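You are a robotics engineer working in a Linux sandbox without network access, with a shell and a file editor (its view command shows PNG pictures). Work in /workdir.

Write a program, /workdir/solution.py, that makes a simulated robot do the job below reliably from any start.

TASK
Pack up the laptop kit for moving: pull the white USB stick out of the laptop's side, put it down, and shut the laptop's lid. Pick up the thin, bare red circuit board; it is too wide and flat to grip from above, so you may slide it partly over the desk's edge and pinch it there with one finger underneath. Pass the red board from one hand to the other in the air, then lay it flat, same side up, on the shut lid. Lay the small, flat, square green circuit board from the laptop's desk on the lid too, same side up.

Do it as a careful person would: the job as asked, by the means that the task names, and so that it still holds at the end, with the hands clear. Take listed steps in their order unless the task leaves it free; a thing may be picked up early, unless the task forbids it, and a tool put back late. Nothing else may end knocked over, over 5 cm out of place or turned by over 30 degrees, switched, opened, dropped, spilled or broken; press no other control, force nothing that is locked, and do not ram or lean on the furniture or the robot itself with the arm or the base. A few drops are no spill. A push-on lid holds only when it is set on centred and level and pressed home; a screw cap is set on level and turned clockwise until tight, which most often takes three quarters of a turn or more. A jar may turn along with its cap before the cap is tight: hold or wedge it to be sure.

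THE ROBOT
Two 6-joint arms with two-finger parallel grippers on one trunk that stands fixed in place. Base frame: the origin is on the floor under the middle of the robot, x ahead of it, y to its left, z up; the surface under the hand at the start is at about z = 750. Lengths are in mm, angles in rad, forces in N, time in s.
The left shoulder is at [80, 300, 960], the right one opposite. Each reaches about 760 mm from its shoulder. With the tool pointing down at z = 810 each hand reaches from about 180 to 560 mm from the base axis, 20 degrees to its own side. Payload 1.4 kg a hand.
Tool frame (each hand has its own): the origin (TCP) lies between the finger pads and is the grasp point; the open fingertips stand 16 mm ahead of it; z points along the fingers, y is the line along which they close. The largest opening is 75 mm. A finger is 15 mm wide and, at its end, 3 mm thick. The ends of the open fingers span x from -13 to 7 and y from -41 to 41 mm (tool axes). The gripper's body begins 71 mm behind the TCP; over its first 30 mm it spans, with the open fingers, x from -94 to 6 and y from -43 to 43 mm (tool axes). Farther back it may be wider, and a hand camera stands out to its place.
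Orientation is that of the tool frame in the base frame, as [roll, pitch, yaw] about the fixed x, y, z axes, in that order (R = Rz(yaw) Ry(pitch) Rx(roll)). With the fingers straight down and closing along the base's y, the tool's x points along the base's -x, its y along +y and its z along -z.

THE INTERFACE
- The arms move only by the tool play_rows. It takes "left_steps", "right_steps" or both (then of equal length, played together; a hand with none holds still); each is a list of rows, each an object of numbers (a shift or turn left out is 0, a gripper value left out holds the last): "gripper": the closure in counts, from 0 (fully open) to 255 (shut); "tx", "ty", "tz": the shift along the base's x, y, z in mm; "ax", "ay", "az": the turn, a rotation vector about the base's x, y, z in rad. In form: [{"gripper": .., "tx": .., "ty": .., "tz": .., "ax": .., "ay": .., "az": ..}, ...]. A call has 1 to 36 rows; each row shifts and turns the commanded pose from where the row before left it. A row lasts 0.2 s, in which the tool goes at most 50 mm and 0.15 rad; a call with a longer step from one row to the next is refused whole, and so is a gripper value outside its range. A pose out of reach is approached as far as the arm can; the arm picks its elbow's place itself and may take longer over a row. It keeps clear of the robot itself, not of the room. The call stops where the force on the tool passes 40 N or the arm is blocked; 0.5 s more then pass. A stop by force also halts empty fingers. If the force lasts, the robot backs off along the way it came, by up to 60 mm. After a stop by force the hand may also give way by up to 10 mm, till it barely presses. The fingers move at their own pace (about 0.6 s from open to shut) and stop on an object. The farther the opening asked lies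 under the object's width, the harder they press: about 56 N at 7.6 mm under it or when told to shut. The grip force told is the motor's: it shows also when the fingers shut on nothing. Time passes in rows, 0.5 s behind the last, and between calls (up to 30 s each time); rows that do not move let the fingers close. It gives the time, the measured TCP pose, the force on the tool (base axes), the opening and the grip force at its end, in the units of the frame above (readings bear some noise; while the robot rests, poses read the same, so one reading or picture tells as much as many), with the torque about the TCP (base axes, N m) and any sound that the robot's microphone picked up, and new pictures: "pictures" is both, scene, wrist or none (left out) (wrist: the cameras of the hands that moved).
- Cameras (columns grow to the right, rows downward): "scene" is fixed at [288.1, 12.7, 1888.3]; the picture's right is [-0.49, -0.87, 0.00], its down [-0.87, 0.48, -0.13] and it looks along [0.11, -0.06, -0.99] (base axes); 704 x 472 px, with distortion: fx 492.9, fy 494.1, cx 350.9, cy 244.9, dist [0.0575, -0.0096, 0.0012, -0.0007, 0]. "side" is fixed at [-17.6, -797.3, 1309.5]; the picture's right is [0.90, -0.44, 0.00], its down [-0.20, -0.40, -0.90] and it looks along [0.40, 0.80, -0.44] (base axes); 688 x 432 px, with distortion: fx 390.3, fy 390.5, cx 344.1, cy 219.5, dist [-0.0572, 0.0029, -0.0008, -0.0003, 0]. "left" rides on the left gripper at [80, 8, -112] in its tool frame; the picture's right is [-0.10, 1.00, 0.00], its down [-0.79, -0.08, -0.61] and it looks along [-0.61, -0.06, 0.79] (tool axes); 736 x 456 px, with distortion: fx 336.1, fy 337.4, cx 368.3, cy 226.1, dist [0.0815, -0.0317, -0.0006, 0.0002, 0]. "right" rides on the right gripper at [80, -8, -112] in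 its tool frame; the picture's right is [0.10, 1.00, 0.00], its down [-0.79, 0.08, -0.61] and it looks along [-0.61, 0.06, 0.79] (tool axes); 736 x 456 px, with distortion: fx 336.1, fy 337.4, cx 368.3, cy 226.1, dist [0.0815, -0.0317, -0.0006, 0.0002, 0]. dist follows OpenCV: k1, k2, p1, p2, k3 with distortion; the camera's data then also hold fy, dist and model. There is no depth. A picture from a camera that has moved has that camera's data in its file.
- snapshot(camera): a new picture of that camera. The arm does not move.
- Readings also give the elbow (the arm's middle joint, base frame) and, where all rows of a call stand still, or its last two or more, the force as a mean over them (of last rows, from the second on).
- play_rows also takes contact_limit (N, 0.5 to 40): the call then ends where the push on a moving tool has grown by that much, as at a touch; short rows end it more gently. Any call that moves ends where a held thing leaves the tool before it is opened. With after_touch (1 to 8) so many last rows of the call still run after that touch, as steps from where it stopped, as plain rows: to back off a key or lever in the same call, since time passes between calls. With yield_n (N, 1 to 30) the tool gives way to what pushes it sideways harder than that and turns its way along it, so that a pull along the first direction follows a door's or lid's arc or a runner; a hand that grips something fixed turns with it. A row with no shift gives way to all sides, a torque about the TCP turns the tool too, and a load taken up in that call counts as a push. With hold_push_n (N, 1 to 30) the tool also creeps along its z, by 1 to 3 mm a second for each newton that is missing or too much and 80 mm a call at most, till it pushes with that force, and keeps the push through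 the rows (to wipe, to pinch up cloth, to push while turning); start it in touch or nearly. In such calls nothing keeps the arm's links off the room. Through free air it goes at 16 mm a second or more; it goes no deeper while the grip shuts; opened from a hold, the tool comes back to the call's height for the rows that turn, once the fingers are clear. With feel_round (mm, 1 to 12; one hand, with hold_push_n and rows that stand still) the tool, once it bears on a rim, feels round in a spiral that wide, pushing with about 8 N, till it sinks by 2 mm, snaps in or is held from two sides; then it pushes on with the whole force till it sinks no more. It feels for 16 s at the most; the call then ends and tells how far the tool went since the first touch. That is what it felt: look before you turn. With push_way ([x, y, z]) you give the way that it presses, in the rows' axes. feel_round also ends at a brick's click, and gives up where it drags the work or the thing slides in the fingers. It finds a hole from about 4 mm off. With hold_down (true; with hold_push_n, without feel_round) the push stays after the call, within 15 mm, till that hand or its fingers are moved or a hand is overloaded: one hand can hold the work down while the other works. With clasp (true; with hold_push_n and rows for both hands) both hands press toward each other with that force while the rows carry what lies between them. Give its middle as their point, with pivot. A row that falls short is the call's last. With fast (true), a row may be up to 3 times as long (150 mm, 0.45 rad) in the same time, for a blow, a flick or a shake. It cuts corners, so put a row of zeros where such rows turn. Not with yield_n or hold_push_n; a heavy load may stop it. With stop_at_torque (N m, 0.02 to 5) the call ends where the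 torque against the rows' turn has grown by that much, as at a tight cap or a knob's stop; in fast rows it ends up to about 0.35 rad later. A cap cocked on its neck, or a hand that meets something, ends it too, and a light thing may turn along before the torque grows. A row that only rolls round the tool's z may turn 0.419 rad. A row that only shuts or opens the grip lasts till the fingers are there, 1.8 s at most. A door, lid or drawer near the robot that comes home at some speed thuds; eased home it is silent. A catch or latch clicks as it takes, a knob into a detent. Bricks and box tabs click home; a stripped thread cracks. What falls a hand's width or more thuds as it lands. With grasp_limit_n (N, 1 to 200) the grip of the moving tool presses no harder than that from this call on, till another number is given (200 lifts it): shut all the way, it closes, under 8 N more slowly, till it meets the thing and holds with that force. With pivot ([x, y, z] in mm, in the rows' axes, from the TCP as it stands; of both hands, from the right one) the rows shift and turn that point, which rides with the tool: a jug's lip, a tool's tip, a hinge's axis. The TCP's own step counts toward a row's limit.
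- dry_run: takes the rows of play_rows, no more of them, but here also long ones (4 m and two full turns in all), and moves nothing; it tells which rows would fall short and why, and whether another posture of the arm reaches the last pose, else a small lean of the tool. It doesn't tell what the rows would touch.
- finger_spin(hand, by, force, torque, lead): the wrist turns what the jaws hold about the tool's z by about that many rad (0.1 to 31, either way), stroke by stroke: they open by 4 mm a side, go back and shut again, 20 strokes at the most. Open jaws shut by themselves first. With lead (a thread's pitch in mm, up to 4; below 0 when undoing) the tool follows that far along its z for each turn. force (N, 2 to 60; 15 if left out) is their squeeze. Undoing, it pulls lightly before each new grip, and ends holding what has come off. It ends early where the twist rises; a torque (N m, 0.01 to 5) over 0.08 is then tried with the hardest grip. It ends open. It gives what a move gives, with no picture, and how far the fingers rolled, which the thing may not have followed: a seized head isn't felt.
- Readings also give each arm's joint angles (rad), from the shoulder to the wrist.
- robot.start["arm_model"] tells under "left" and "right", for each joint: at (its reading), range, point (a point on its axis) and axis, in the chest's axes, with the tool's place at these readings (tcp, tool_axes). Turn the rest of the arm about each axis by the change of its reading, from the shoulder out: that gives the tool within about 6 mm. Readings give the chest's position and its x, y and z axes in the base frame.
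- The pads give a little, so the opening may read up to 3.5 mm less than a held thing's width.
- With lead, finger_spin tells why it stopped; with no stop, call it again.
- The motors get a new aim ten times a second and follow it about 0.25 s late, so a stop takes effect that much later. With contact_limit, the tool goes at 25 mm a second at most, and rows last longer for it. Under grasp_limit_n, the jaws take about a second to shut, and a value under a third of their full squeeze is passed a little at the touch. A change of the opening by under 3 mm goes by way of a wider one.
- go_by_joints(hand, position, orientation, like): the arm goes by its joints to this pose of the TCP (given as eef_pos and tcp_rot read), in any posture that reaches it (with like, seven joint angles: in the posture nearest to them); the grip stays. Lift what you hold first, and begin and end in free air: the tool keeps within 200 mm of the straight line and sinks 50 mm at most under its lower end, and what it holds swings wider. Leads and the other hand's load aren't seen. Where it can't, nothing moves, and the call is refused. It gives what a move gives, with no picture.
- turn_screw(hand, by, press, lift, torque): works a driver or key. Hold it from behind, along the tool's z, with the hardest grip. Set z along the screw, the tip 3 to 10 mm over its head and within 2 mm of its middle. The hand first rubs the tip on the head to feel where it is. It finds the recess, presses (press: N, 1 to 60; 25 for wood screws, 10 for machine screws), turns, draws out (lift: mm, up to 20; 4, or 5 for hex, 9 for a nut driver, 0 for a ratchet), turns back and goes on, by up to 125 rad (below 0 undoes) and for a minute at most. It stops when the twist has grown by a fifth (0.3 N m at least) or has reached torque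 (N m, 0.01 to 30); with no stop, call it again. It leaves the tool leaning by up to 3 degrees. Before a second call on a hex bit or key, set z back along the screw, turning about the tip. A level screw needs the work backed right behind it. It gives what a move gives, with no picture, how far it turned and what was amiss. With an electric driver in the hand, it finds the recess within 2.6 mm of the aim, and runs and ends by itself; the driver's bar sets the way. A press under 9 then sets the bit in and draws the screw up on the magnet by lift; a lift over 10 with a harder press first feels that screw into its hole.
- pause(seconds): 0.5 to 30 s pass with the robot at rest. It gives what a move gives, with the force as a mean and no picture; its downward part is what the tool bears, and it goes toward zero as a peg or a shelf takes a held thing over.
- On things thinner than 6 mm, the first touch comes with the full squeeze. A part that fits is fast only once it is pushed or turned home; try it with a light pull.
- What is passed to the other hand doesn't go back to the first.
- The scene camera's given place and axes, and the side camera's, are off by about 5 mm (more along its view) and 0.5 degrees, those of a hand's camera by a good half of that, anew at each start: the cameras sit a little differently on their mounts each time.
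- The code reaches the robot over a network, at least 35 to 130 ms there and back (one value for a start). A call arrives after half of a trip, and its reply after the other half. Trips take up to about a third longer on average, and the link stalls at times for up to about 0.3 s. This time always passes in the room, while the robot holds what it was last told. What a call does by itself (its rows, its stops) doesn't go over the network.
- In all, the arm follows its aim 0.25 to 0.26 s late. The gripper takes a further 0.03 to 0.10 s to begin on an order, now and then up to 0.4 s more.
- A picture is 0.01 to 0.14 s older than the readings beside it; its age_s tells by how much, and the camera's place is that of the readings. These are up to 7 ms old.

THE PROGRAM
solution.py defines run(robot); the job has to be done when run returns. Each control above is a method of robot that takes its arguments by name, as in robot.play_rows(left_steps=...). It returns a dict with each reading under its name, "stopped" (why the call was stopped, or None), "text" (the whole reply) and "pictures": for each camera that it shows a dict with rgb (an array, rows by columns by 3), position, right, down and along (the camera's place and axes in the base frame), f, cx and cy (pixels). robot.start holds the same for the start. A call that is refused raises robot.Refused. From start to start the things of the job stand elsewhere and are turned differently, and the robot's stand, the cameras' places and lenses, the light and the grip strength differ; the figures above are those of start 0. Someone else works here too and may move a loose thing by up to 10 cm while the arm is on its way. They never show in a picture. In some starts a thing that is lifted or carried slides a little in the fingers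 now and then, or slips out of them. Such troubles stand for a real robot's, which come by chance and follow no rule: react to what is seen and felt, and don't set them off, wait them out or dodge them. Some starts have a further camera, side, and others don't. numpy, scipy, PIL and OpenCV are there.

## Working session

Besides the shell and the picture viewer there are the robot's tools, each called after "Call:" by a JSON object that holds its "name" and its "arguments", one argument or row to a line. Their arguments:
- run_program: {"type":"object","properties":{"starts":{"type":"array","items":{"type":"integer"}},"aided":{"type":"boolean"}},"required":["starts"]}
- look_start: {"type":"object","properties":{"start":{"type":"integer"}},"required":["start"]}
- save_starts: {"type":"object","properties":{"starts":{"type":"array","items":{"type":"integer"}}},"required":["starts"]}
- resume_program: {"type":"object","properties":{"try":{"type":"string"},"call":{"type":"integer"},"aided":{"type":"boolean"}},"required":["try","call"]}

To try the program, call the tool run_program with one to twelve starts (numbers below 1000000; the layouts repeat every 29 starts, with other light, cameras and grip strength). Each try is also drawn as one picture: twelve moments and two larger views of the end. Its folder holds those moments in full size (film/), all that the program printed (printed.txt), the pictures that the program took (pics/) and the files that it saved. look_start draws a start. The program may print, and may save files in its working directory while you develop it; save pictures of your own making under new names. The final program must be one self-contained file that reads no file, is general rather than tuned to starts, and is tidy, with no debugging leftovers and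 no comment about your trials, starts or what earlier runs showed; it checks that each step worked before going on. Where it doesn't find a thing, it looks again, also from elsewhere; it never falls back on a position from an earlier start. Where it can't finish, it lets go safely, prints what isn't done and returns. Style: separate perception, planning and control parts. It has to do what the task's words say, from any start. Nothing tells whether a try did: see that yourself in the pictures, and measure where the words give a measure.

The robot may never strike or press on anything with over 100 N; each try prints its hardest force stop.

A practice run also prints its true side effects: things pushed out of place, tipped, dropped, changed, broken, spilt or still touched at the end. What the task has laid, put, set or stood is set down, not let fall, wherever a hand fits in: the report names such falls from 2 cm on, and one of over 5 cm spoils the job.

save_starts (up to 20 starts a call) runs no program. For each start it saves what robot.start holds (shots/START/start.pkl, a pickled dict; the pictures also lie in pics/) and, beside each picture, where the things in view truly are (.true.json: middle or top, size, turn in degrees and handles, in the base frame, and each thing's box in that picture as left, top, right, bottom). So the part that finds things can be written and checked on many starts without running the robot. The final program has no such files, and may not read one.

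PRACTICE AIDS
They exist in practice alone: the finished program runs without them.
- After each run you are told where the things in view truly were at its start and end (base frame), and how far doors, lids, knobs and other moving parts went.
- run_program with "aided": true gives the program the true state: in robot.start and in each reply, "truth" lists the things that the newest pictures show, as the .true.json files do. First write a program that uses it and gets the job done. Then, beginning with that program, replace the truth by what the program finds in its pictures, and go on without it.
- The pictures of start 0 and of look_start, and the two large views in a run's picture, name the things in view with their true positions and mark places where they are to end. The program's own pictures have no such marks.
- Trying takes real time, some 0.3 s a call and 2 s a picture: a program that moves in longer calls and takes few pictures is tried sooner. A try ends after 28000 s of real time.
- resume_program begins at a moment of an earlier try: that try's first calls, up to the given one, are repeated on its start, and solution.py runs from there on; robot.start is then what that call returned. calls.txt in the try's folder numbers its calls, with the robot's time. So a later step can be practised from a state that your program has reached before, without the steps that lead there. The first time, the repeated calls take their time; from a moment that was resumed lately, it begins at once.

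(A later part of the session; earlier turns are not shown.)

```bash
cd /workdir && cat src/h_job.py
```

```text
# ======================================================================
# The job
# ======================================================================

ATTEMPTS = 8
STICK_OUT = 45.0
# A board is slid this lightly, so that it does not catch in the gap between two desks.
SKIM = 5.0


class Job:
    """The steps. Each one checks its result, and can be begun anew from wherever things stand."""

    def __init__(self, robot):
        self.robot = robot
        self.left, self.right = Arm(robot, "left"), Arm(robot, "right")
        self.left.partner, self.right.partner = self.right, self.left
        self.lookout = Lookout(robot, self.left, self.right)
        self.desk = self.lookout.desk
        self.offers, self.pinched = [], False

    def unplug_stick(self):
        arm, desk = self.left, self.desk
        stick = self.lookout.find_stick()
        if desk.drawn_out(stick) < STICK_OUT / 2:
            grip, outward = stick_grip(stick), desk.keyboard[:3, 1]
            arm.set_gap(STICK[1] + 22)
            arm.glide(shifted(grip, 22 * Z))
            arm.settle()
            arm.glide(grip, step=8)
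            arm.grip("white stick", STICK[1])
            for pull in (20, 32, 44, 56):
                arm.glide(shifted(grip, pull * outward), step=4)
                if difference(grip, arm.tool())[:3] @ outward > 18:
                    break
            else:
                raise Trouble("the stick does not come out")
            arm.glide(shifted(grip, STICK_OUT * outward), step=6)
            self.set_down(arm)
            if desk.drawn_out(self.lookout.find_stick()) < STICK_OUT / 2:
                raise Trouble("the stick is still at its port")

    def shut_lid(self):
        arm, desk = self.left, self.desk
        arm.set_gap(0)
        (beside, behind), arc = plan_lid(arm.body, desk)
        arm.travel(beside, desk.everything())
        arm.glide(behind)
        desk.lid_angles = np.linspace(0, LID_STOP, 7)
        arm.glide(*arc[:-2], step=12)
        arm.glide(*arc[-2:], shifted(arc[-1], -13 * Z), step=5)
        ajar = self.height_above_support(arm)
        arm.glide(shifted(arc[-1], 60 * Z))
        if abs(ajar) > 6:
            raise Trouble("the fingers did not come to rest on a shut lid")
        desk.lid_angles = [0.0]
        self.lookout.park(arm)
        if self.lookout.keyboard_shows():
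            desk.lid_angles = np.linspace(0, LID_STOP, 7)
            raise Trouble("the lid is still open")

    def pass_red(self):
        """Take up the red board with the right hand and give it to the left."""
        if not self.pinched:
            self.lookout.survey("red", "green")
            self.slide_red()
            self.pinch_red()
        self.hand_over()

    def slide_red(self):
        arm, desk = self.right, self.desk
        goal = plan_pinch(arm.body, desk, [desk.overhanging(y) for y in (-425, -410, -440, -395, -455)]).board
        slide = plan_slide(arm.body, desk, goal)
        if clearance(slide.swept(), desk.board_boxes("red")) < 12:
            spot = free_spot(desk, slide.swept())
            self.pick_up(arm, "green")
            self.put_down(arm, "green", [spot])
        board = self.take(arm, "red", slide.grip, slide.boards[0])
        if desk.inside_lid(board[:3, 3]) > 0:
            self.carry(arm, "red", slide.grip.tool(goal))
        else:
            arm.glide(*[shifted(tool, SKIM * Z) for tool in Slide(slide.grip, board, goal).tools], step=10)
        arm.settle()
        self.set_down(arm, opening=False)
        arm.check_hold()
        self.let_go(arm)
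        self.lookout.check_board(arm, "red", goal)

    def pinch_red(self):
        arm, desk = self.right, self.desk
        if not 5 < desk.inside_edge(desk.boards["red"][:3, 3]) < 22:
            raise Trouble("the red board does not overhang as it should")
        pinch = plan_pinch(arm.body, desk, [desk.boards["red"]])
        arm.set_gap(PINCH_GAP)
        arm.travel(pinch.before, desk.everything())
        arm.settle()
        arm.glide(pinch.around, step=10)
        arm.glide(shifted(pinch.around, 4 * Z), step=10)
        arm.grip("red board", BOARD_THICKNESS)
        self.note_load(arm, "red", pinch.in_hand)
        arm.glide(pinch.lifted, pinch.over_desk, step=12)
        arm.check_hold()
        self.pinched = True

    def hand_over(self):
        giver, taker, desk = self.right, self.left, self.desk
        offer = plan_handover(giver.body, taker.body, desk, giver.aimed_tool(), giver.in_hand, self.offers)
        self.offers.append(offer)
        self.carry(giver, "red", offer)
        taker.set_gap(FULL_GAP)
        grip = self.taking_grip((0, 2))
        taker.travel(grip.tool(giver.load_frame()) @ pose(-50 * Z), desk.everything())
        outline = find_board(taker.look(), "red", giver.load_frame(), (30, 30), IN_THE_AIR)
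        giver.check_hold()
        if outline is None:
            raise Trouble("the left hand does not see the red board")
        board = aligned(outline.frame, giver.load_frame())
        self.note_load(giver, "red", inverse(giver.tool()) @ board)
        grip = self.taking_grip([grip.quarters])
        self.close_on(taker, "red", grip, board)
        giver.check_hold()
        giver.release(GIVING_GAP)
        self.pinched = False
        giver.glide(giver.aimed_tool() @ pose(-50 * Z), step=12)

    def taking_grip(self, ways_round):
        giver = self.right
        balls = giver.body.opened(GIVING_GAP).balls(giver.joints())
        grip, _ = plan_taking(self.left.body, self.desk, giver.load_frame(), balls, giver.tool(), ways_round)
        if grip is None:
            raise Trouble("there is no room for the left hand to take the board")
        return grip

    def lay_board(self, arm, colour):
        """Lay a board on the hand's own half of the lid."""
        desk, sign = self.desk, SIDE_SIGN[arm.side]
        if not arm.holds() and not self.pinched:
            self.lookout.park(self.left)
            self.lookout.survey(colour)
            if desk.is_laid(colour):
                return
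            if colour == "green" or desk.inside_lid(desk.boards[colour][:3, 3]) > 0:
                self.lookout.park(arm.partner)
                self.pick_up(arm, colour)
        if not arm.holds():
            self.pass_red()
        self.put_down(arm, colour, [desk.on_lid(x, sign * y) for y in (55, 100, 15) for x in (-15, -45)])
        if not desk.is_laid(colour):
            raise Trouble(f"the {colour} board does not lie on the lid")

    def finish(self):
        """Take the hands away, and see that both boards have stayed on the lid."""
        for arm, colour in ((self.left, "red"), (self.right, "green")):
            self.park_hands()
            if colour not in self.desk.boards or not (self.desk.is_laid(colour) and self.lookout.still_there(colour)):
                self.lay_board(arm, colour)
                self.park_hands()

    def pull_clear(self, colour):
        """Draw a board away from what it leans on or lies against, so that it can be gripped."""
        arm, desk = self.right, self.desk
        if self.lookout.glimpse(colour) and desk.is_hemmed_in(colour):
            start, end = plan_pull(arm.body, desk, colour)
            arm.set_gap(0)
            arm.travel(shifted(start, 45 * Z), desk.everything())
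            arm.glide(shifted(start, 28 * Z))
            arm.settle()
            arm.press_along(difference(start, end)[:2])
            arm.glide(shifted(arm.tool(), 50 * Z), step=12)

    def park_hands(self):
        for arm in (self.left, self.right):
            self.lookout.park(arm)

    def take(self, arm, colour, grip, expected):
        """Go to a board that lies in about this frame, measure it and grip it."""
        arm.set_gap(FULL_GAP)
        arm.travel(shifted(grip.tool(expected), 38 * Z), self.desk.everything())
        board = self.lookout.check_board(arm, colour, expected)
        change = difference(expected, board)
        if np.linalg.norm(change[:3]) > 15 or abs(change[5]) > 0.2:
            raise Trouble(f"the {colour} board has moved")
        self.close_on(arm, colour, grip, board)
        return board

    def close_on(self, arm, colour, grip, board):
        first, *others, last = grip.approach(board)
        if grip.opening < FULL_GAP:
            arm.set_gap(grip.opening)
        arm.glide(first)
        arm.settle()
        for tool in others:
            arm.ease_to(tool)
        arm.glide(last, step=5)
        arm.grip(f"{colour} board", grip.width)
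        self.note_load(arm, colour, inverse(grip.on_board))

    def note_load(self, arm, colour, in_hand):
        arm.in_hand, arm.body.load = in_hand, board_balls(colour, in_hand)
        self.desk.boards.pop(colour, None)

    def pick_up(self, arm, colour):
        """Grip a board, and draw it off the laptop's side if it could catch there as it rises."""
        desk = self.desk
        board = self.take(arm, colour, plan_pick(arm.body, desk, colour), desk.boards[colour])
        if desk.inside_lid(board[:3, 3]) < 0 and clearance(board_balls(colour, board), desk.laptop()) < 12:
            outward = unit((board[:3, 3] - desk.keyboard[:3, 3]) * [1, 1, 0])
            arm.glide(shifted(arm.aimed_tool(), 18 * outward + 3 * Z), step=6)

    def carry(self, arm, colour, target):
        arm.glide(*low_line(arm.body.hand(), arm.aimed_tool(), target, self.desk.below(colour)), step=16)
        arm.check_hold()

    def put_down(self, arm, colour, places):
        board = plan_lay(arm.body, self.desk, colour, arm.in_hand, arm.aimed_tool(), places)
        self.carry(arm, colour, shifted(board @ inverse(arm.in_hand), 14 * Z))
        self.set_down(arm)
        self.lookout.check_board(arm, colour, board)

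    def height_above_support(self, arm, tool=None):
        """How far the fingers and their load are above the desk or the lid."""
        balls = moved_balls(arm.tool() if tool is None else tool, arm.body.hand())
        return (balls[:, 2] - balls[:, 3] - self.desk.support_under(balls[:, :3])).min()

    def set_down(self, arm, opening=True):
        """Lower what a hand holds until it or the fingers bear on what is below."""
        tool = arm.aimed_tool()
        arm.glide(shifted(tool, -(self.height_above_support(arm, tool) + 2) * Z), step=5)
        if opening:
            self.let_go(arm)

    def let_go(self, arm):
        arm.release(min(arm.gap + 18, FULL_GAP))
        tool = arm.aimed_tool()
        arm.glide(tool @ pose(-12 * Z), step=6)
        arm.glide(tool @ pose(-40 * Z))
        arm.set_gap(FULL_GAP)

    def recover(self, keep_pinch):
        """Bring the hands back to their parking places; a pinched board may be kept for another attempt."""
        self.pinched = self.pinched and self.right.holds()
        for arm in (self.left, self.right):
            if arm is self.right and self.pinched and keep_pinch:
                continue
            try:
                if arm.holds() and not (arm is self.left and self.pinched):
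                    self.set_down(arm, opening=False)
                if clearance(arm.balls(), self.desk.everything(), arm.partner.balls()) < 25:
                    self.let_go(arm)
                arm.release()
                self.lookout.park(arm)
            except (Trouble, self.robot.Refused) as trouble:
                print(f"The {arm.side} hand stays where it is: {trouble}.")
        self.pinched = self.pinched and keep_pinch

    def attempt(self, step, colour=None):
        """Try a step until it works. After every second failure its board is looked at afresh."""
        for failures in range(ATTEMPTS):
            try:
                if colour and failures and failures % 2 == 0:
                    self.pull_clear(colour)
                step()
                return True
            except (Trouble, self.robot.Refused) as trouble:
                print(f"Trouble: {trouble}.")
                self.recover(keep_pinch=failures % 2 == 0)
        return False


def run(robot):
    job = Job(robot)
    steps = [("find the laptop", job.lookout.calibrate, None),
             ("unplug the white stick and put it down", job.unplug_stick, None),
             ("shut the lid", job.shut_lid, None),
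             ("pick up the red board and pass it to the other hand", job.pass_red, "red"),
             ("lay the red board on the lid", lambda: job.lay_board(job.left, "red"), "red"),
             ("lay the green board on the lid", lambda: job.lay_board(job.right, "green"), "green"),
             ("take the hands away", job.finish, None)]
    for done, (_, step, colour) in enumerate(steps):
        if not job.attempt(step, colour):
            print("Not done: " + "; ".join(name for name, _, _ in steps[done:]) + ".")
            return
    print("The laptop kit is packed.")
```

```bash
cd /workdir && cat src/f_control.py
```

```text
# ======================================================================
# Control
# ======================================================================

FRICTION_LAG = np.radians([0.09, 0.55, 0.44, 0.2, 0.3, 0.22])
ROW_LIMIT = 36
GRIP_FORCE = 35.0


def thinned(poses, step):
    """Poses along a path, one for each row, starting and ending gently."""
    changes = np.array([difference(a, b) for a, b in zip(poses, poses[1:])])
    lengths = np.maximum(np.linalg.norm(changes[:, :3], axis=1), 290 * np.linalg.norm(changes[:, 3:], axis=1))
    marks = np.r_[0, np.cumsum(lengths + 1e-9)]
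    for count in itertools.count(1):
        ranks = np.arange(count)
        paces = np.minimum(0.4 + 0.3 * np.minimum(ranks, ranks[::-1]), 1.0)
        if paces.sum() * step >= marks[-1]:
            break
    places = np.interp(np.cumsum(paces) / paces.sum() * marks[-1], marks, np.arange(len(marks)))
    before = np.minimum(places.astype(int), len(changes) - 1)
    return [nudged(poses[k], changes[k] * (at - k)) for k, at in zip(before, places)]


class Arm:
    """Moves one arm in true poses, making up for its errors and its joints' friction."""

    def __init__(self, robot, side):
        self.robot, self.side = robot, side
        self.model = ArmModel(robot.start, side)
        self.body = Body(self.model, side)
        self.partner, self.held, self.in_hand = None, None, None
        self.note(robot.start)
        self.forget_aim()

    def note(self, reply):
        self.reply = reply
        self.readings = np.array(reply[self.side + "_joint angles"], float)[JOINTS]
        self.gap = reply[self.side + "_finger_gap"]
        self.body.set_gap(self.gap)

    def forget_aim(self):
        """Take the arm's command to lie where the arm is, as it does after a stop."""
        self.aim, self.command = self.readings.copy(), self.readings.copy()
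        self.heading, self.trim, self.command_known = np.zeros(6), np.zeros(6), False

    def fix_command(self):
        """In free air, put the command at a known place."""
        if not self.command_known:
            here, readings = self.model.read_pose(self.readings), self.readings
            self.note(self.robot.go_by_joints(
                hand=self.side, position=here[:3, 3].tolist(), like=np.insert(readings, 2, 0).tolist(),
                orientation=Rotation.from_matrix(here[:3, :3]).as_euler("xyz").tolist()))
            self.aim, self.command, self.command_known = readings.copy(), readings.copy(), True

    def joints(self):
        return self.model.true_joints(self.readings)

    def aimed_joints(self):
        return self.model.true_joints(self.aim)

    def tool(self):
        return self.model.tool(self.joints())

    def aimed_tool(self):
        return self.model.tool(self.aimed_joints())

    def load_frame(self):
        return self.tool() @ self.in_hand

    def balls(self):
        return self.body.balls(self.joints())

    def play(self, rows, **options):
        for first in range(0, len(rows), ROW_LIMIT):
            self.note(self.robot.play_rows(**{self.side + "_steps": rows[first:first + ROW_LIMIT]}, **options))
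            self.partner.note(self.reply)
            if self.reply["stopped"] or "out of reach" in self.reply["text"]:
                self.forget_aim()
                raise Trouble(f"the {self.side} hand was stopped: {self.reply['stopped'] or 'out of reach'}")

    def play_commands(self, commands, step, **options):
        start = self.model.read_pose(self.command)
        poses = [start] + thinned([start] + [self.model.read_pose(c) for c in commands], step)
        self.command = commands[-1]
        self.play([dict(zip(("tx", "ty", "tz", "ax", "ay", "az"), difference(a, b).tolist()))
                   for a, b in zip(poses, poses[1:])], **options)

    def follow(self, path, step=36.0, **options):
        """Go through postures, each joint's command leading it by what its friction holds back."""
        commands = []
        for joints in path:
            aim = self.model.readings_for(joints)
            self.heading = np.clip(self.heading + (aim - self.aim) / 0.001, -1, 1)
            self.aim = aim
            commands.append(aim + FRICTION_LAG * self.heading + self.trim)
        self.play_commands(commands, step, **options)

    def miss(self):
        """How far the tool is from its aim."""
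        return difference(self.tool(), self.aimed_tool())

    def settle(self, tolerance=1.5):
        """In free air, approach the aim anew until the tool is there."""
        trim = self.trim.copy()
        for _ in range(5):
            if np.linalg.norm(self.miss()[:3]) < tolerance:
                return
            error = np.clip(self.aim - self.readings, -0.02, 0.02)
            self.trim += 0.25 * error
            self.heading = np.clip(self.heading + error / 0.008, -1, 1)
            self.play_commands([self.aim + FRICTION_LAG * self.heading + self.trim], 30.0)
        if np.linalg.norm(self.miss()[:3]) > 6:
            self.trim = trim
            raise Trouble(f"something holds the {self.side} hand back")

    def glide(self, *targets, step=20.0, **options):
        """Take the tool through poses along straight lines."""
        path = straight_line(self.model, self.aimed_joints(), targets, min(step, 8.0))
        if path is None:
            raise Trouble(f"the {self.side} hand cannot reach its place")
        self.follow(path, step, **options)

    def ease_to(self, target):
        """Glide to a pose, a little higher if the fingertips drag on the desk and lag behind."""
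        for lift in (0, 1.3, 2.6):
            self.glide(shifted(target, lift * Z), step=5)
            if np.linalg.norm(self.miss()[:2]) < 4:
                return

    def press_along(self, shift):
        """Come down on what lies below, and draw it along under a light push."""
        count = int(np.linalg.norm(shift) / 6) + 1
        rows = [{}] * 14 + [{"tx": shift[0] / count, "ty": shift[1] / count}] * count
        self.play(rows, hold_push_n=4, push_way=[0, 0, -1])
        self.forget_aim()

    def route_to(self, target, boxes):
        """Postures that take the tool to a pose, clear of the boxes and the other arm, or None."""
        self.fix_command()
        goal = posture_for(self.model, target)
        if goal is None:
            return None
        return find_route(self.body, self.aimed_joints(), goal, boxes, self.partner.balls())

    def travel(self, target, boxes):
        route = self.route_to(target, boxes)
        if route is None:
            raise Trouble(f"there is no clear way for the {self.side} hand")
        self.follow(route)

    def set_gap(self, gap):
        self.play([{"gripper": float(np.clip(255 * (1 - gap / FULL_GAP), 0, 255))}], grasp_limit_n=GRIP_FORCE)

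    def grip(self, name, width):
        """Close the fingers on a thing of this width, and check that they hold it."""
        self.set_gap(width - 10)
        self.held = (name, width)
        self.check_hold()

    def holds(self):
        return self.held is not None and max(self.held[1] - 5, 2) < self.gap < self.held[1] + 3

    def check_hold(self):
        if not self.holds():
            raise Trouble(f"the {self.side} hand does not hold the {self.held[0]}")

    def release(self, gap=FULL_GAP):
        self.held, self.body.load = None, np.zeros((0, 4))
        self.set_gap(gap)

    def look(self):
        """The hand camera's view, without the hand's own parts."""
        self.play([{}], pictures="wrist")
        tool, fingers, roots = self.tool(), self.body.fingers[:, :3], finger_balls(FULL_GAP)[:, :3]
        view = View(self.reply["pictures"][self.side], tool @ self.model.mount)
        roots = roots[roots[:, 2] == roots[:, 2].min()]
        for part in (fingers[fingers[:, 1] > 0], fingers[fingers[:, 1] < 0], np.vstack([roots, roots - 35 * Z])):
            view.hide(place(tool, part))
        return view
```

```bash
cd /workdir && cat src/c_arm.py src/g_look.py
```

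```text
# ======================================================================
# Arm model and its calibration
# ======================================================================

JOINTS = [0, 1, 3, 4, 5, 6]
LINK_MASSES = np.array([0.0, 1.47, 0.98, 0.47, 0.4, 0.6])
JOINT_GIVE = np.radians([0, 0.05, 0.1, 0.12, 0.05, 0])
JOINT_PLAY = np.radians([0, 0, 0, 0.14, 0.08, 0.1])
JOINT_NOISE = np.radians([0.2, 0.06, 0.06, 0.1, 0.1, 0.1])
# How far the joints' zeros (6), the camera's mount (6), the joints' give (3) and the
# tool's place at the home readings (3) may be off.
ERROR_SPREAD = np.r_[np.radians([0.6, 0.7, 0.7, 4, 2.5, 2.5]), [3.0] * 3, [0.005] * 3,
                     [0.4] * 3, [2.5] * 3]


class ArmModel:
    """An arm's kinematics, with the errors that lie between its readings and its true pose."""

    def __init__(self, start, side):
        model = start["arm_model"][side]
        chest = pose(start["chest position"], np.array(start["chest axes"], float).T)
        self.home = np.array(model["at"])[JOINTS]
        self.limits = np.array(model["range"])[JOINTS].T
        self.points = place(chest, np.array(model["point"])[JOINTS])
        self.axes = unit(np.array(model["axis"])[JOINTS] @ chest[:3, :3].T)
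        left, _, right = np.linalg.svd(np.array(model["tool_axes"]).T)
        self.home_tool = chest @ pose(model["tcp"], left @ right)
        read = pose(start[side + "_eef_pos"],
                    Rotation.from_euler("xyz", start[side + "_tcp_rot"]).as_matrix())
        self.given_mount = inverse(read) @ View.given_frame(start["pictures"][side])
        p = self.points
        self.mass_centres = np.array([p[0], (p[1] + p[2]) / 2, (p[2] + p[3]) / 2, p[4],
                                      p[5] + 30 * Z, p[5] - 50 * Z])
        self.home_torques = self.gravity_torques(self.home)
        self.set_errors(np.zeros(len(ERROR_SPREAD)))

    def set_errors(self, errors):
        self.errors = errors
        at_home = self.read_pose(self.home + self.slip(self.home_torques))
        self.shift = self.home_tool[:3, 3] - at_home[:3, 3] + errors[15:]
        self.mount = nudged(self.given_mount, errors[6:12])

    def links(self, joints):
        """How each link has moved from its place at the home readings."""
        frame, frames = np.eye(4), []
        for point, axis, angle in zip(self.points, self.axes, joints - self.home):
            rotation = turn(axis * angle)
            frame = frame @ pose(point - rotation @ point, rotation)
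            frames.append(frame)
        return np.array(frames)

    def hinges(self, links):
        """A point on each joint's axis, and that axis."""
        return (np.einsum("nij,nj->ni", links[:, :3, :3], self.points) + links[:, :3, 3],
                np.einsum("nij,nj->ni", links[:, :3, :3], self.axes))

    def gravity_torques(self, joints):
        links = self.links(joints)
        points, axes = self.hinges(links)
        centres = np.einsum("nij,nj->ni", links[:, :3, :3], self.mass_centres) + links[:, :3, 3]
        beyond = np.cumsum(LINK_MASSES[::-1])[::-1, None]
        levers = np.cumsum((LINK_MASSES[:, None] * centres)[::-1], 0)[::-1] - beyond * points
        return (np.cross(levers / 1000, -9.81 * Z) * axes).sum(1)

    def slip(self, torques):
        """True joint angles less their readings."""
        give = JOINT_GIVE * (1 + np.r_[0, self.errors[12:15], 0, 0])
        return self.errors[:6] + give * torques + JOINT_PLAY * np.tanh(torques / 0.05)

    def true_joints(self, readings):
        return readings + self.slip(self.gravity_torques(readings))

    def readings_for(self, joints):
        return joints - self.slip(self.gravity_torques(joints - self.errors[:6]))

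    def read_pose(self, readings):
        """The tool's pose as the robot itself reckons it."""
        return self.links(readings)[-1] @ self.home_tool

    def tool(self, joints):
        return shifted(self.read_pose(joints), self.shift)

    def solve(self, target, seed):
        """The joint angles near a seed that bring the tool to a pose, or None."""
        joints, weights = np.array(seed, float), np.array([1, 1, 1, 200, 200, 200.0])
        target = shifted(target, -self.shift)
        for _ in range(40):
            links = self.links(joints)
            tool = links[-1] @ self.home_tool
            miss = difference(tool, target) * weights
            if np.linalg.norm(miss) < 0.05:
                return joints
            points, axes = self.hinges(links)
            slopes = np.c_[np.cross(axes, tool[:3, 3] - points), axes].T * weights[:, None]
            step = np.linalg.solve(slopes.T @ slopes + 20 * np.eye(6), slopes.T @ miss)
            joints = np.clip(joints + step * min(1, 0.5 / (abs(step).max() + 1e-9)),
                             *(self.limits + self.errors[:6]))
        return None


class Calibration:
    """Fits both arms' errors and the keyboard's place to what the hand cameras saw."""

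    def __init__(self, models, keyboard):
        self.models, self.first_keyboard, self.keyboard = models, keyboard, keyboard
        self.sightings, self.fingertips = [], []
        self.values = np.zeros(len(models) * len(ERROR_SPREAD) + 4)

    def add_keyboard(self, side, readings, rays):
        """Keep a sighting, weighted for the noise of the pixels and the play of the joints."""
        model = self.models[side]
        joints = model.true_joints(readings)
        misses = self.keyboard_misses(model, joints, rays)
        shakes = [self.keyboard_misses(model, joints + shake, rays) - misses for shake in np.diag(JOINT_NOISE)]
        sides = np.repeat(np.arange(4), [len(side) for side in rays])
        spread = (0.0015 ** 2 * np.eye(len(misses)) + 0.001 ** 2 * (sides[:, None] == sides)
                  + np.transpose(shakes) @ shakes)
        self.sightings.append((model, readings, model.gravity_torques(readings), rays,
                               np.linalg.inv(np.linalg.cholesky(spread))))

    def count(self, side):
        return sum(model is self.models[side] for model, *_ in self.sightings)

    def add_fingertip(self, side, point, ray):
        self.fingertips.append((self.models[side], point, ray))

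    def keyboard_misses(self, model, joints, rays):
        camera = model.tool(joints) @ model.mount
        return np.concatenate(outline_misses(inverse(camera) @ self.keyboard, KEYBOARD, rays))

    def sighting_misses(self, model, readings, torques, rays, weights):
        return weights @ self.keyboard_misses(model, readings + model.slip(torques), rays)

    def apply(self, values):
        for model, errors in zip(self.models.values(), values[:-4].reshape(len(self.models), -1)):
            model.set_errors(errors * ERROR_SPREAD)
        self.keyboard = nudged(self.first_keyboard, np.r_[values[-4:-1] * [12, 12, 4], 0, 0, values[-1] * 0.015])

    def misses(self, values):
        self.apply(values)
        parts = [values]
        parts += [self.sighting_misses(*sighting) for sighting in self.sightings]
        for model, point, ray in self.fingertips:
            parts.append((unit(place(inverse(model.mount), point)) - ray) / 0.0015)
        return np.concatenate(parts)

    def fit(self):
        self.values = least_squares(self.misses, self.values, loss="soft_l1", f_scale=3.0, max_nfev=12).x
        self.apply(self.values)

    def strays(self):
        """For each sighting, its misses as a multiple of those to be expected."""
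        return np.array([np.sqrt(np.mean(self.sighting_misses(*sighting) ** 2)) for sighting in self.sightings])

    def fit_without_strays(self):
        self.fit()
        while len(self.sightings) > 1 and self.strays().max() > 1.2:
            del self.sightings[self.strays().argmax()]
            self.fit()


# ======================================================================
# Looking about
# ======================================================================

# Places for the left hand from which its camera sees the keyboard: the tool's offset from
# the keyboard's middle, its roll, and its lean about x and y. The right hand mirrors them.
KEYBOARD_VIEWS = [(-140, 230, 100, 0.7, -0.8, 0.0), (-80, 80, 120, 1.1, -0.5, -0.8),
                  (-80, 120, 90, 0.4, 0.6, -0.6), (-20, 150, 100, -0.6, -0.7, 0.0),
                  (-20, 220, 80, -0.9, -0.7, -0.6), (-140, 120, 100, -1.8, 0.5, -0.4),
                  (-30, 120, 90, 1.4, -0.6, 0.2)]
# Places for the right hand from which its camera sees the desk's right part, and further ones,
# which take in the lid too: the tool's x and y, its heading and its forward lean.
DESK_VIEWS = [(250, -340, 0, 0), (335, -340, 0, 0), (400, -340, 0, 0.15)]
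FURTHER_VIEWS = [(340, -150, 0.9, 0.45), (410, -200, 1.3, 0.45), (320, -470, 0.4, 0), (320, -230, -0.4, 0)]
# The part of the desk that is searched for the boards: its middle, and its reach from there.
SEARCH_MIDDLE, SEARCH_REACH = (365, -305), (165, 305)
LEVEL_KEYBOARD = [20, 20, 1e-3, 1e-3, 1e-3, 0.1]


class Lookout:
    """Moves the cameras about and keeps the record of the desk up to date."""

    def __init__(self, robot, left, right):
        self.robot, self.left, self.right = robot, left, right
        self.desk = Desk(flat_pose(470, 0, NOMINAL_DESK + DECK_HEIGHT, 0))

    def park(self, arm):
        target = pose((330, 330 * SIDE_SIGN[arm.side], self.desk.height() + 150), DOWN)
        if abs(difference(arm.tool(), target) / np.repeat([10, 0.1], 3)).max() > 1:
            arm.travel(target, self.desk.everything())

    def fixed_view(self, camera):
        return View(self.robot.snapshot(camera=camera)["pictures"][camera])

    def find_laptop(self):
        for camera in ("scene", "side", "left", "right"):
            if camera in self.robot.start["pictures"]:
                outline = find_keyboard(self.fixed_view(camera), self.desk.keyboard, (200, 250), 0.5, LEVEL_KEYBOARD)
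                if outline is not None:
                    return outline.frame
        raise Trouble("the laptop's keyboard is not seen")

    def tour_keyboard(self, arm):
        """The hand camera's views of the keyboard, each with the joints' readings."""
        sign, shots = SIDE_SIGN[arm.side], []
        arm.set_gap(FULL_GAP)
        for x, y, z, roll, lean_x, lean_y in KEYBOARD_VIEWS:
            axes = turn((sign * lean_x, lean_y, 0)) @ turn(sign * roll * Z) @ DOWN
            route = arm.route_to(pose(self.desk.keyboard[:3, 3] + (x, sign * y, z), axes), self.desk.everything())
            if route is not None:
                arm.follow(route)
                shots.append((arm.look(), arm.readings))
        self.park(arm)
        return shots

    def sight_fingers(self, arm, views, calibration):
        """Give the calibration the fingertips as the hand's camera sees them."""
        view = View(self.robot.start["pictures"][arm.side], arm.model.mount)
        brightest = finger_silhouette(views + [view])
        for tip in (FINGERTIP, FINGERTIP * [1, -1, 1]):
            pixel = find_fingertip(brightest, view.project(tip))
            if pixel is not None:
                calibration.add_fingertip(arm.side, tip, view.bearings(pixel)[0])

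    def calibrate(self):
        """Find where the laptop truly is, and with it the errors of both arms."""
        desk, arms = self.desk, (self.left, self.right)
        desk.keyboard = self.find_laptop()
        shots = {arm: self.tour_keyboard(arm) for arm in arms}
        calibration = Calibration({arm.side: arm.model for arm in arms}, desk.keyboard)
        for arm in arms:
            self.sight_fingers(arm, [view for view, _ in shots[arm]], calibration)
        for reach, yaw_range, freedom in (((60, 60), 0.15, [20, 20, 20, 0.1, 0.1, 0.1]),
                                          ((9, 9), 0.0, [4, 4, 4, 0.015, 0.015, 0.015])):
            calibration.sightings = []
            for arm in arms:
                for view, readings in shots[arm]:
                    view.frame = arm.model.tool(arm.model.true_joints(readings)) @ arm.model.mount
                    outline = find_keyboard(view, calibration.keyboard, reach, yaw_range, freedom)
                    if outline is not None:
                        calibration.add_keyboard(arm.side, readings, outline.rays)
            calibration.fit_without_strays()
        if min(calibration.count(arm.side) for arm in arms) < 4:
            raise Trouble("the hands' cameras did not see the keyboard well enough")
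        desk.keyboard = calibration.keyboard

    def find_stick(self):
        """The stick's frame, in its port or on the desk beside the laptop."""
        arm, desk = self.left, self.desk
        arm.set_gap(FULL_GAP)
        for out, height in ((10, 45), (50, 70), (-20, 90)):
            arm.travel(shifted(stick_grip(desk.at_port(out)), height * Z), desk.everything())
            stick = find_stick(arm.look(), desk.at_port(30), (45, 90), 0.5)
            if stick is not None:
                return stick
        raise Trouble("the white stick is not seen")

    def keyboard_shows(self):
        return find_keyboard(self.fixed_view("scene"), self.desk.keyboard, (30, 30), 0.05, LEVEL_KEYBOARD) is not None

    def spot_board(self, view, colour):
        """The outline of a board that lies flat on the desk or on the lid, or None."""
        desk = self.desk
        for level, reach, on_lid in ((desk.on_desk(*SEARCH_MIDDLE), SEARCH_REACH, False),
                                     (desk.on_lid(), (125, 180), True)):
            outline = find_board(view, colour, level, reach)
            if outline is not None and (desk.inside_lid(outline.frame[:3, 3]) > 0) == on_lid:
                return outline
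        return None

    def survey(self, *wanted):
        """Find the boards, the desk's edge and the bare places on the desk's right part."""
        arm, desk = self.right, self.desk
        views, outlines = [], {}
        arm.set_gap(FULL_GAP)
        for x, y, heading, lean in DESK_VIEWS + FURTHER_VIEWS:
            axes = turn(heading * Z) @ turn(-lean * Y) @ DOWN
            arm.travel(pose((x, y, desk.height() + 205), axes), desk.everything())
            views.append(arm.look())
            for colour in BOARD_SIZES:
                outline = self.spot_board(views[-1], colour)
                if outline is not None and outline.outweighs(outlines.get(colour)):
                    outlines[colour], desk.boards[colour] = outline, outline.frame
            if desk.edge is None:
                front = desk.keyboard[0, 3] + DECK_FRONT
                desk.edge = find_desk_edge(views[-1], desk.height(), (175, front - 30), (-560, -150))
            missing = [f"the {colour} board" for colour in wanted if colour not in outlines]
            missing += ["the desk's edge"] * (desk.edge is None)
            if len(views) >= len(DESK_VIEWS) and not missing:
                self.map_desk(views)
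                return views
        raise Trouble(f"{missing[0]} is not seen")

    def map_desk(self, views):
        points = grid_points(np.arange(180, 640, 4.0), np.arange(-660, -60, 4.0)) + self.desk.height() * Z
        self.desk.map_things(points, *find_clutter(views, points))

    def glimpse(self, colour):
        """Find roughly where a board is, even if it leans on something; whether it is seen."""
        views, plane = self.survey(), shifted(self.desk.on_desk(*SEARCH_MIDDLE), 4 * Z)
        finds = [search_board(view, colour, plane, SEARCH_REACH) for view in views]
        rough, fit = max(finds, key=lambda find: find[1])
        if fit > LEAST_FIT:
            self.desk.boards[colour] = rough
            self.map_desk(views)
        return fit > LEAST_FIT

    def still_there(self, colour):
        """Whether the scene camera shows a board where it was last seen."""
        return search_board(self.fixed_view("scene"), colour, self.desk.boards[colour], (20, 20))[1] > LEAST_FIT

    def check_board(self, arm, colour, expected):
        """Measure from close by a board that should lie in this frame."""
        outline = find_board(arm.look(), colour, expected, (30, 30))
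        if outline is None:
            raise Trouble(f"the {colour} board is not where it should be")
        self.desk.boards[colour] = aligned(outline.frame, expected)
        return self.desk.boards[colour]
```

```bash
cd /workdir && sed -n 75,130p runs/033_start2013/calls.txt; cat dev_head.py; cat build.py; cat L.sh
```

```text
75 150.2 s play_rows
76 151.2 s play_rows
77 152.4 s play_rows
78 153.2 s play_rows
79 154.0 s play_rows
80 155.8 s play_rows
81 157.3 s play_rows
82 163.6 s play_rows
83 165.4 s play_rows
84 166.4 s play_rows
85 168.2 s play_rows
86 169.3 s play_rows
87 170.3 s play_rows
88 171.1 s play_rows
89 172.0 s play_rows
90 173.9 s play_rows
91 174.7 s play_rows
92 176.3 s play_rows
93 177.1 s play_rows
94 178.7 s play_rows
95 180.3 s play_rows
96 181.3 s play_rows
97 182.2 s play_rows
98 185.4 s play_rows
99 186.4 s play_rows
100 190.6 s play_rows
101 191.4 s play_rows
102 192.2 s play_rows
103 192.9 s play_rows
104 194.5 s play_rows
105 195.3 s play_rows
106 197.1 s play_rows
107 198.4 s play_rows
108 199.2 s play_rows
109 200.0 s play_rows
110 202.2 s play_rows
111 208.9 s play_rows
112 209.7 s play_rows
113 210.5 s play_rows
114 213.1 s play_rows
115 214.3 s play_rows
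116 216.8 s play_rows
117 219.6 s play_rows
118 222.6 s play_rows
119 224.8 s play_rows
120 226.6 s play_rows
121 227.6 s play_rows
122 228.9 s play_rows
123 230.1 s play_rows
124 236.6 s play_rows
125 237.4 s play_rows
126 239.2 s play_rows
127 240.0 s play_rows
128 241.7 s play_rows
129 242.5 s play_rows
130 246.7 s play_rows
# ---- development tracing (not part of the final program)
import pickle, os, time, sys, traceback
np.set_printoptions(precision=1, suppress=True, linewidth=200)
def log(*a):
    with open('log.txt','a') as f: print(*a, file=f)
class Recorder:
    def __init__(self, robot, replay=None, upto=None):
        self.robot=robot; self.Refused=getattr(robot,'Refused',KeyError); self.calls=[]
        self.replay=[] if replay is None else replay['calls'][:upto]
        self.start=robot.start if replay is None else replay['start']
    def __getattr__(self, name):
        def call(**kw):
            k=len(self.calls)
            if k<len(self.replay):
                n,_,r=self.replay[k]
                assert n==name,(k,n,name)
                if isinstance(r,str): self.calls.append((name,kw,r)); raise self.Refused(r)
            else:
                try: r=getattr(self.robot,name)(**kw)
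                except self.Refused as e:
                    self.calls.append((name,kw,str(e))); log('REFUSED',name,e); raise
            self.calls.append((name,kw,r))
            for t in r.get('truth',[]) if r.get('pictures') else []:
                if any(n in t['name'] for n in ('board','stick','laptop lid')):
                    log('      truth',t['name'],t['centre'],t.get('yaw'),t.get('tilt'),t.get('now',''))
            return r
        return call
def _trace():
    play=Arm.play
    def traced(self,rows,**o):
        try: play(self,rows,**o)
        finally:
            names=[f.name for f in traceback.extract_stack()[:-1] if f.name not in('play_commands','follow','attempt','run','_run','<module>','<lambda>','<dictcomp>')][-3:]
            r=self.reply
            log('#%d'%len(self.robot.calls),'t%.0f'%r['clock'],self.side[0],'/'.join(names),'tool',self.tool()[:3,3],'miss',self.miss()[:3],'F',np.array(r[self.side+'_force']),'gap',self.gap,r['stopped'] or '',r.get('sound') or '')
    Arm.play=traced
    def wrap_(name,show):
        f=globals()[name]
        def g(*a,**k):
            t=time.process_time();r=f(*a,**k);s=show(r,*a,**k)
            if s: log('   ',name,s,'(%.1fs)'%(time.process_time()-t))
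            return r
        globals()[name]=g
    def fr(F): return '%s yaw %.1f tilt %.1f'%(F[:3,3],np.degrees(yaw_of(F)),np.degrees(np.arccos(min(1,F[2,2]))))
    wrap_('find_board',lambda r,v,c,p,*a,**k:'%s z%.0f '%(c,p[2,3])+('-' if r is None else fr(r.frame)+' '+str(r.support)))
    wrap_('find_stick',lambda r,*a:'-' if r is None else fr(r))
    wrap_('find_desk_edge',lambda r,*a:'-' if r is None else fr(r))
    wrap_('plan_pinch',lambda r,*a:'dip %.0f at %s'%(np.degrees(r.dip),r.around[:3,3]))
    wrap_('plan_handover',lambda r,*a:str(r[:3,3])+str(r[:3,2]))
    wrap_('free_spot',lambda r,*a:fr(r))
    wrap_('plan_lay',lambda r,*a:fr(r))
    bo=best_of
    def best(options,score,what):
        sc=[]
        def s2(o): sc.append(score(o)); return sc[-1]
        try: return bo(options,s2,what)
        finally: log('    best_of',what,'%.1f'%max(sc),'n',len(sc),'k',int(np.argmax(sc)))
    globals()['best_of']=best
    fit=Calibration.fit_without_strays
    def fit2(self):
        fit(self); log('    cal',len(self.sightings),len(self.fingertips),self.strays(),fr(self.keyboard))
    Calibration.fit_without_strays=fit2
    mt=Desk.map_things
    def mt2(self,*a):
        mt(self,*a); log('    clutter',[(inverse(b.to_box)[:2,3].round().tolist(),b.half[:2].round().tolist()) for b in self.clutter])
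    Desk.map_things=mt2
    rec=Job.recover
    def rec2(self,*a,**k):
        log('!!! TROUBLE',sys.exc_info()[1]); return rec(self,*a,**k)
    Job.recover=rec2
_trace()
_run=run
REPLAY=None
def run(robot):
    r=Recorder(robot,*( (pickle.load(open(REPLAY[0],'rb')),REPLAY[1]) if REPLAY else ()))
    try: _run(r)
    finally:
        pickle.dump({'start':r.start,'calls':r.calls},open('rec.pkl','wb')); log('cpu',time.process_time())
import glob,sys
s=''.join(open(f).read() for f in sorted(glob.glob('/workdir/src/[a-z]_*.py')))
if len(sys.argv)>1:
    s+='\n\n'+open('/workdir/dev_head.py').read()
    if len(sys.argv)>3: s+='REPLAY=(%r,%d)\n'%('/workdir/runs/'+sys.argv[2]+'/rec.pkl',int(sys.argv[3]))
    elif sys.argv[1].endswith('.py'): s+=open(sys.argv[1]).read()
open('/workdir/solution.py','w').write(s)
#!/bin/bash
# short log of a try
grep -v "tour_keyboard\|truth laptop lid\|/settle \|set_gap tool.*gap 7[45]" runs/$1/log.txt | sed 's/_run_code\///; s/  */ /g' | cut -c1-${2:-170}
```

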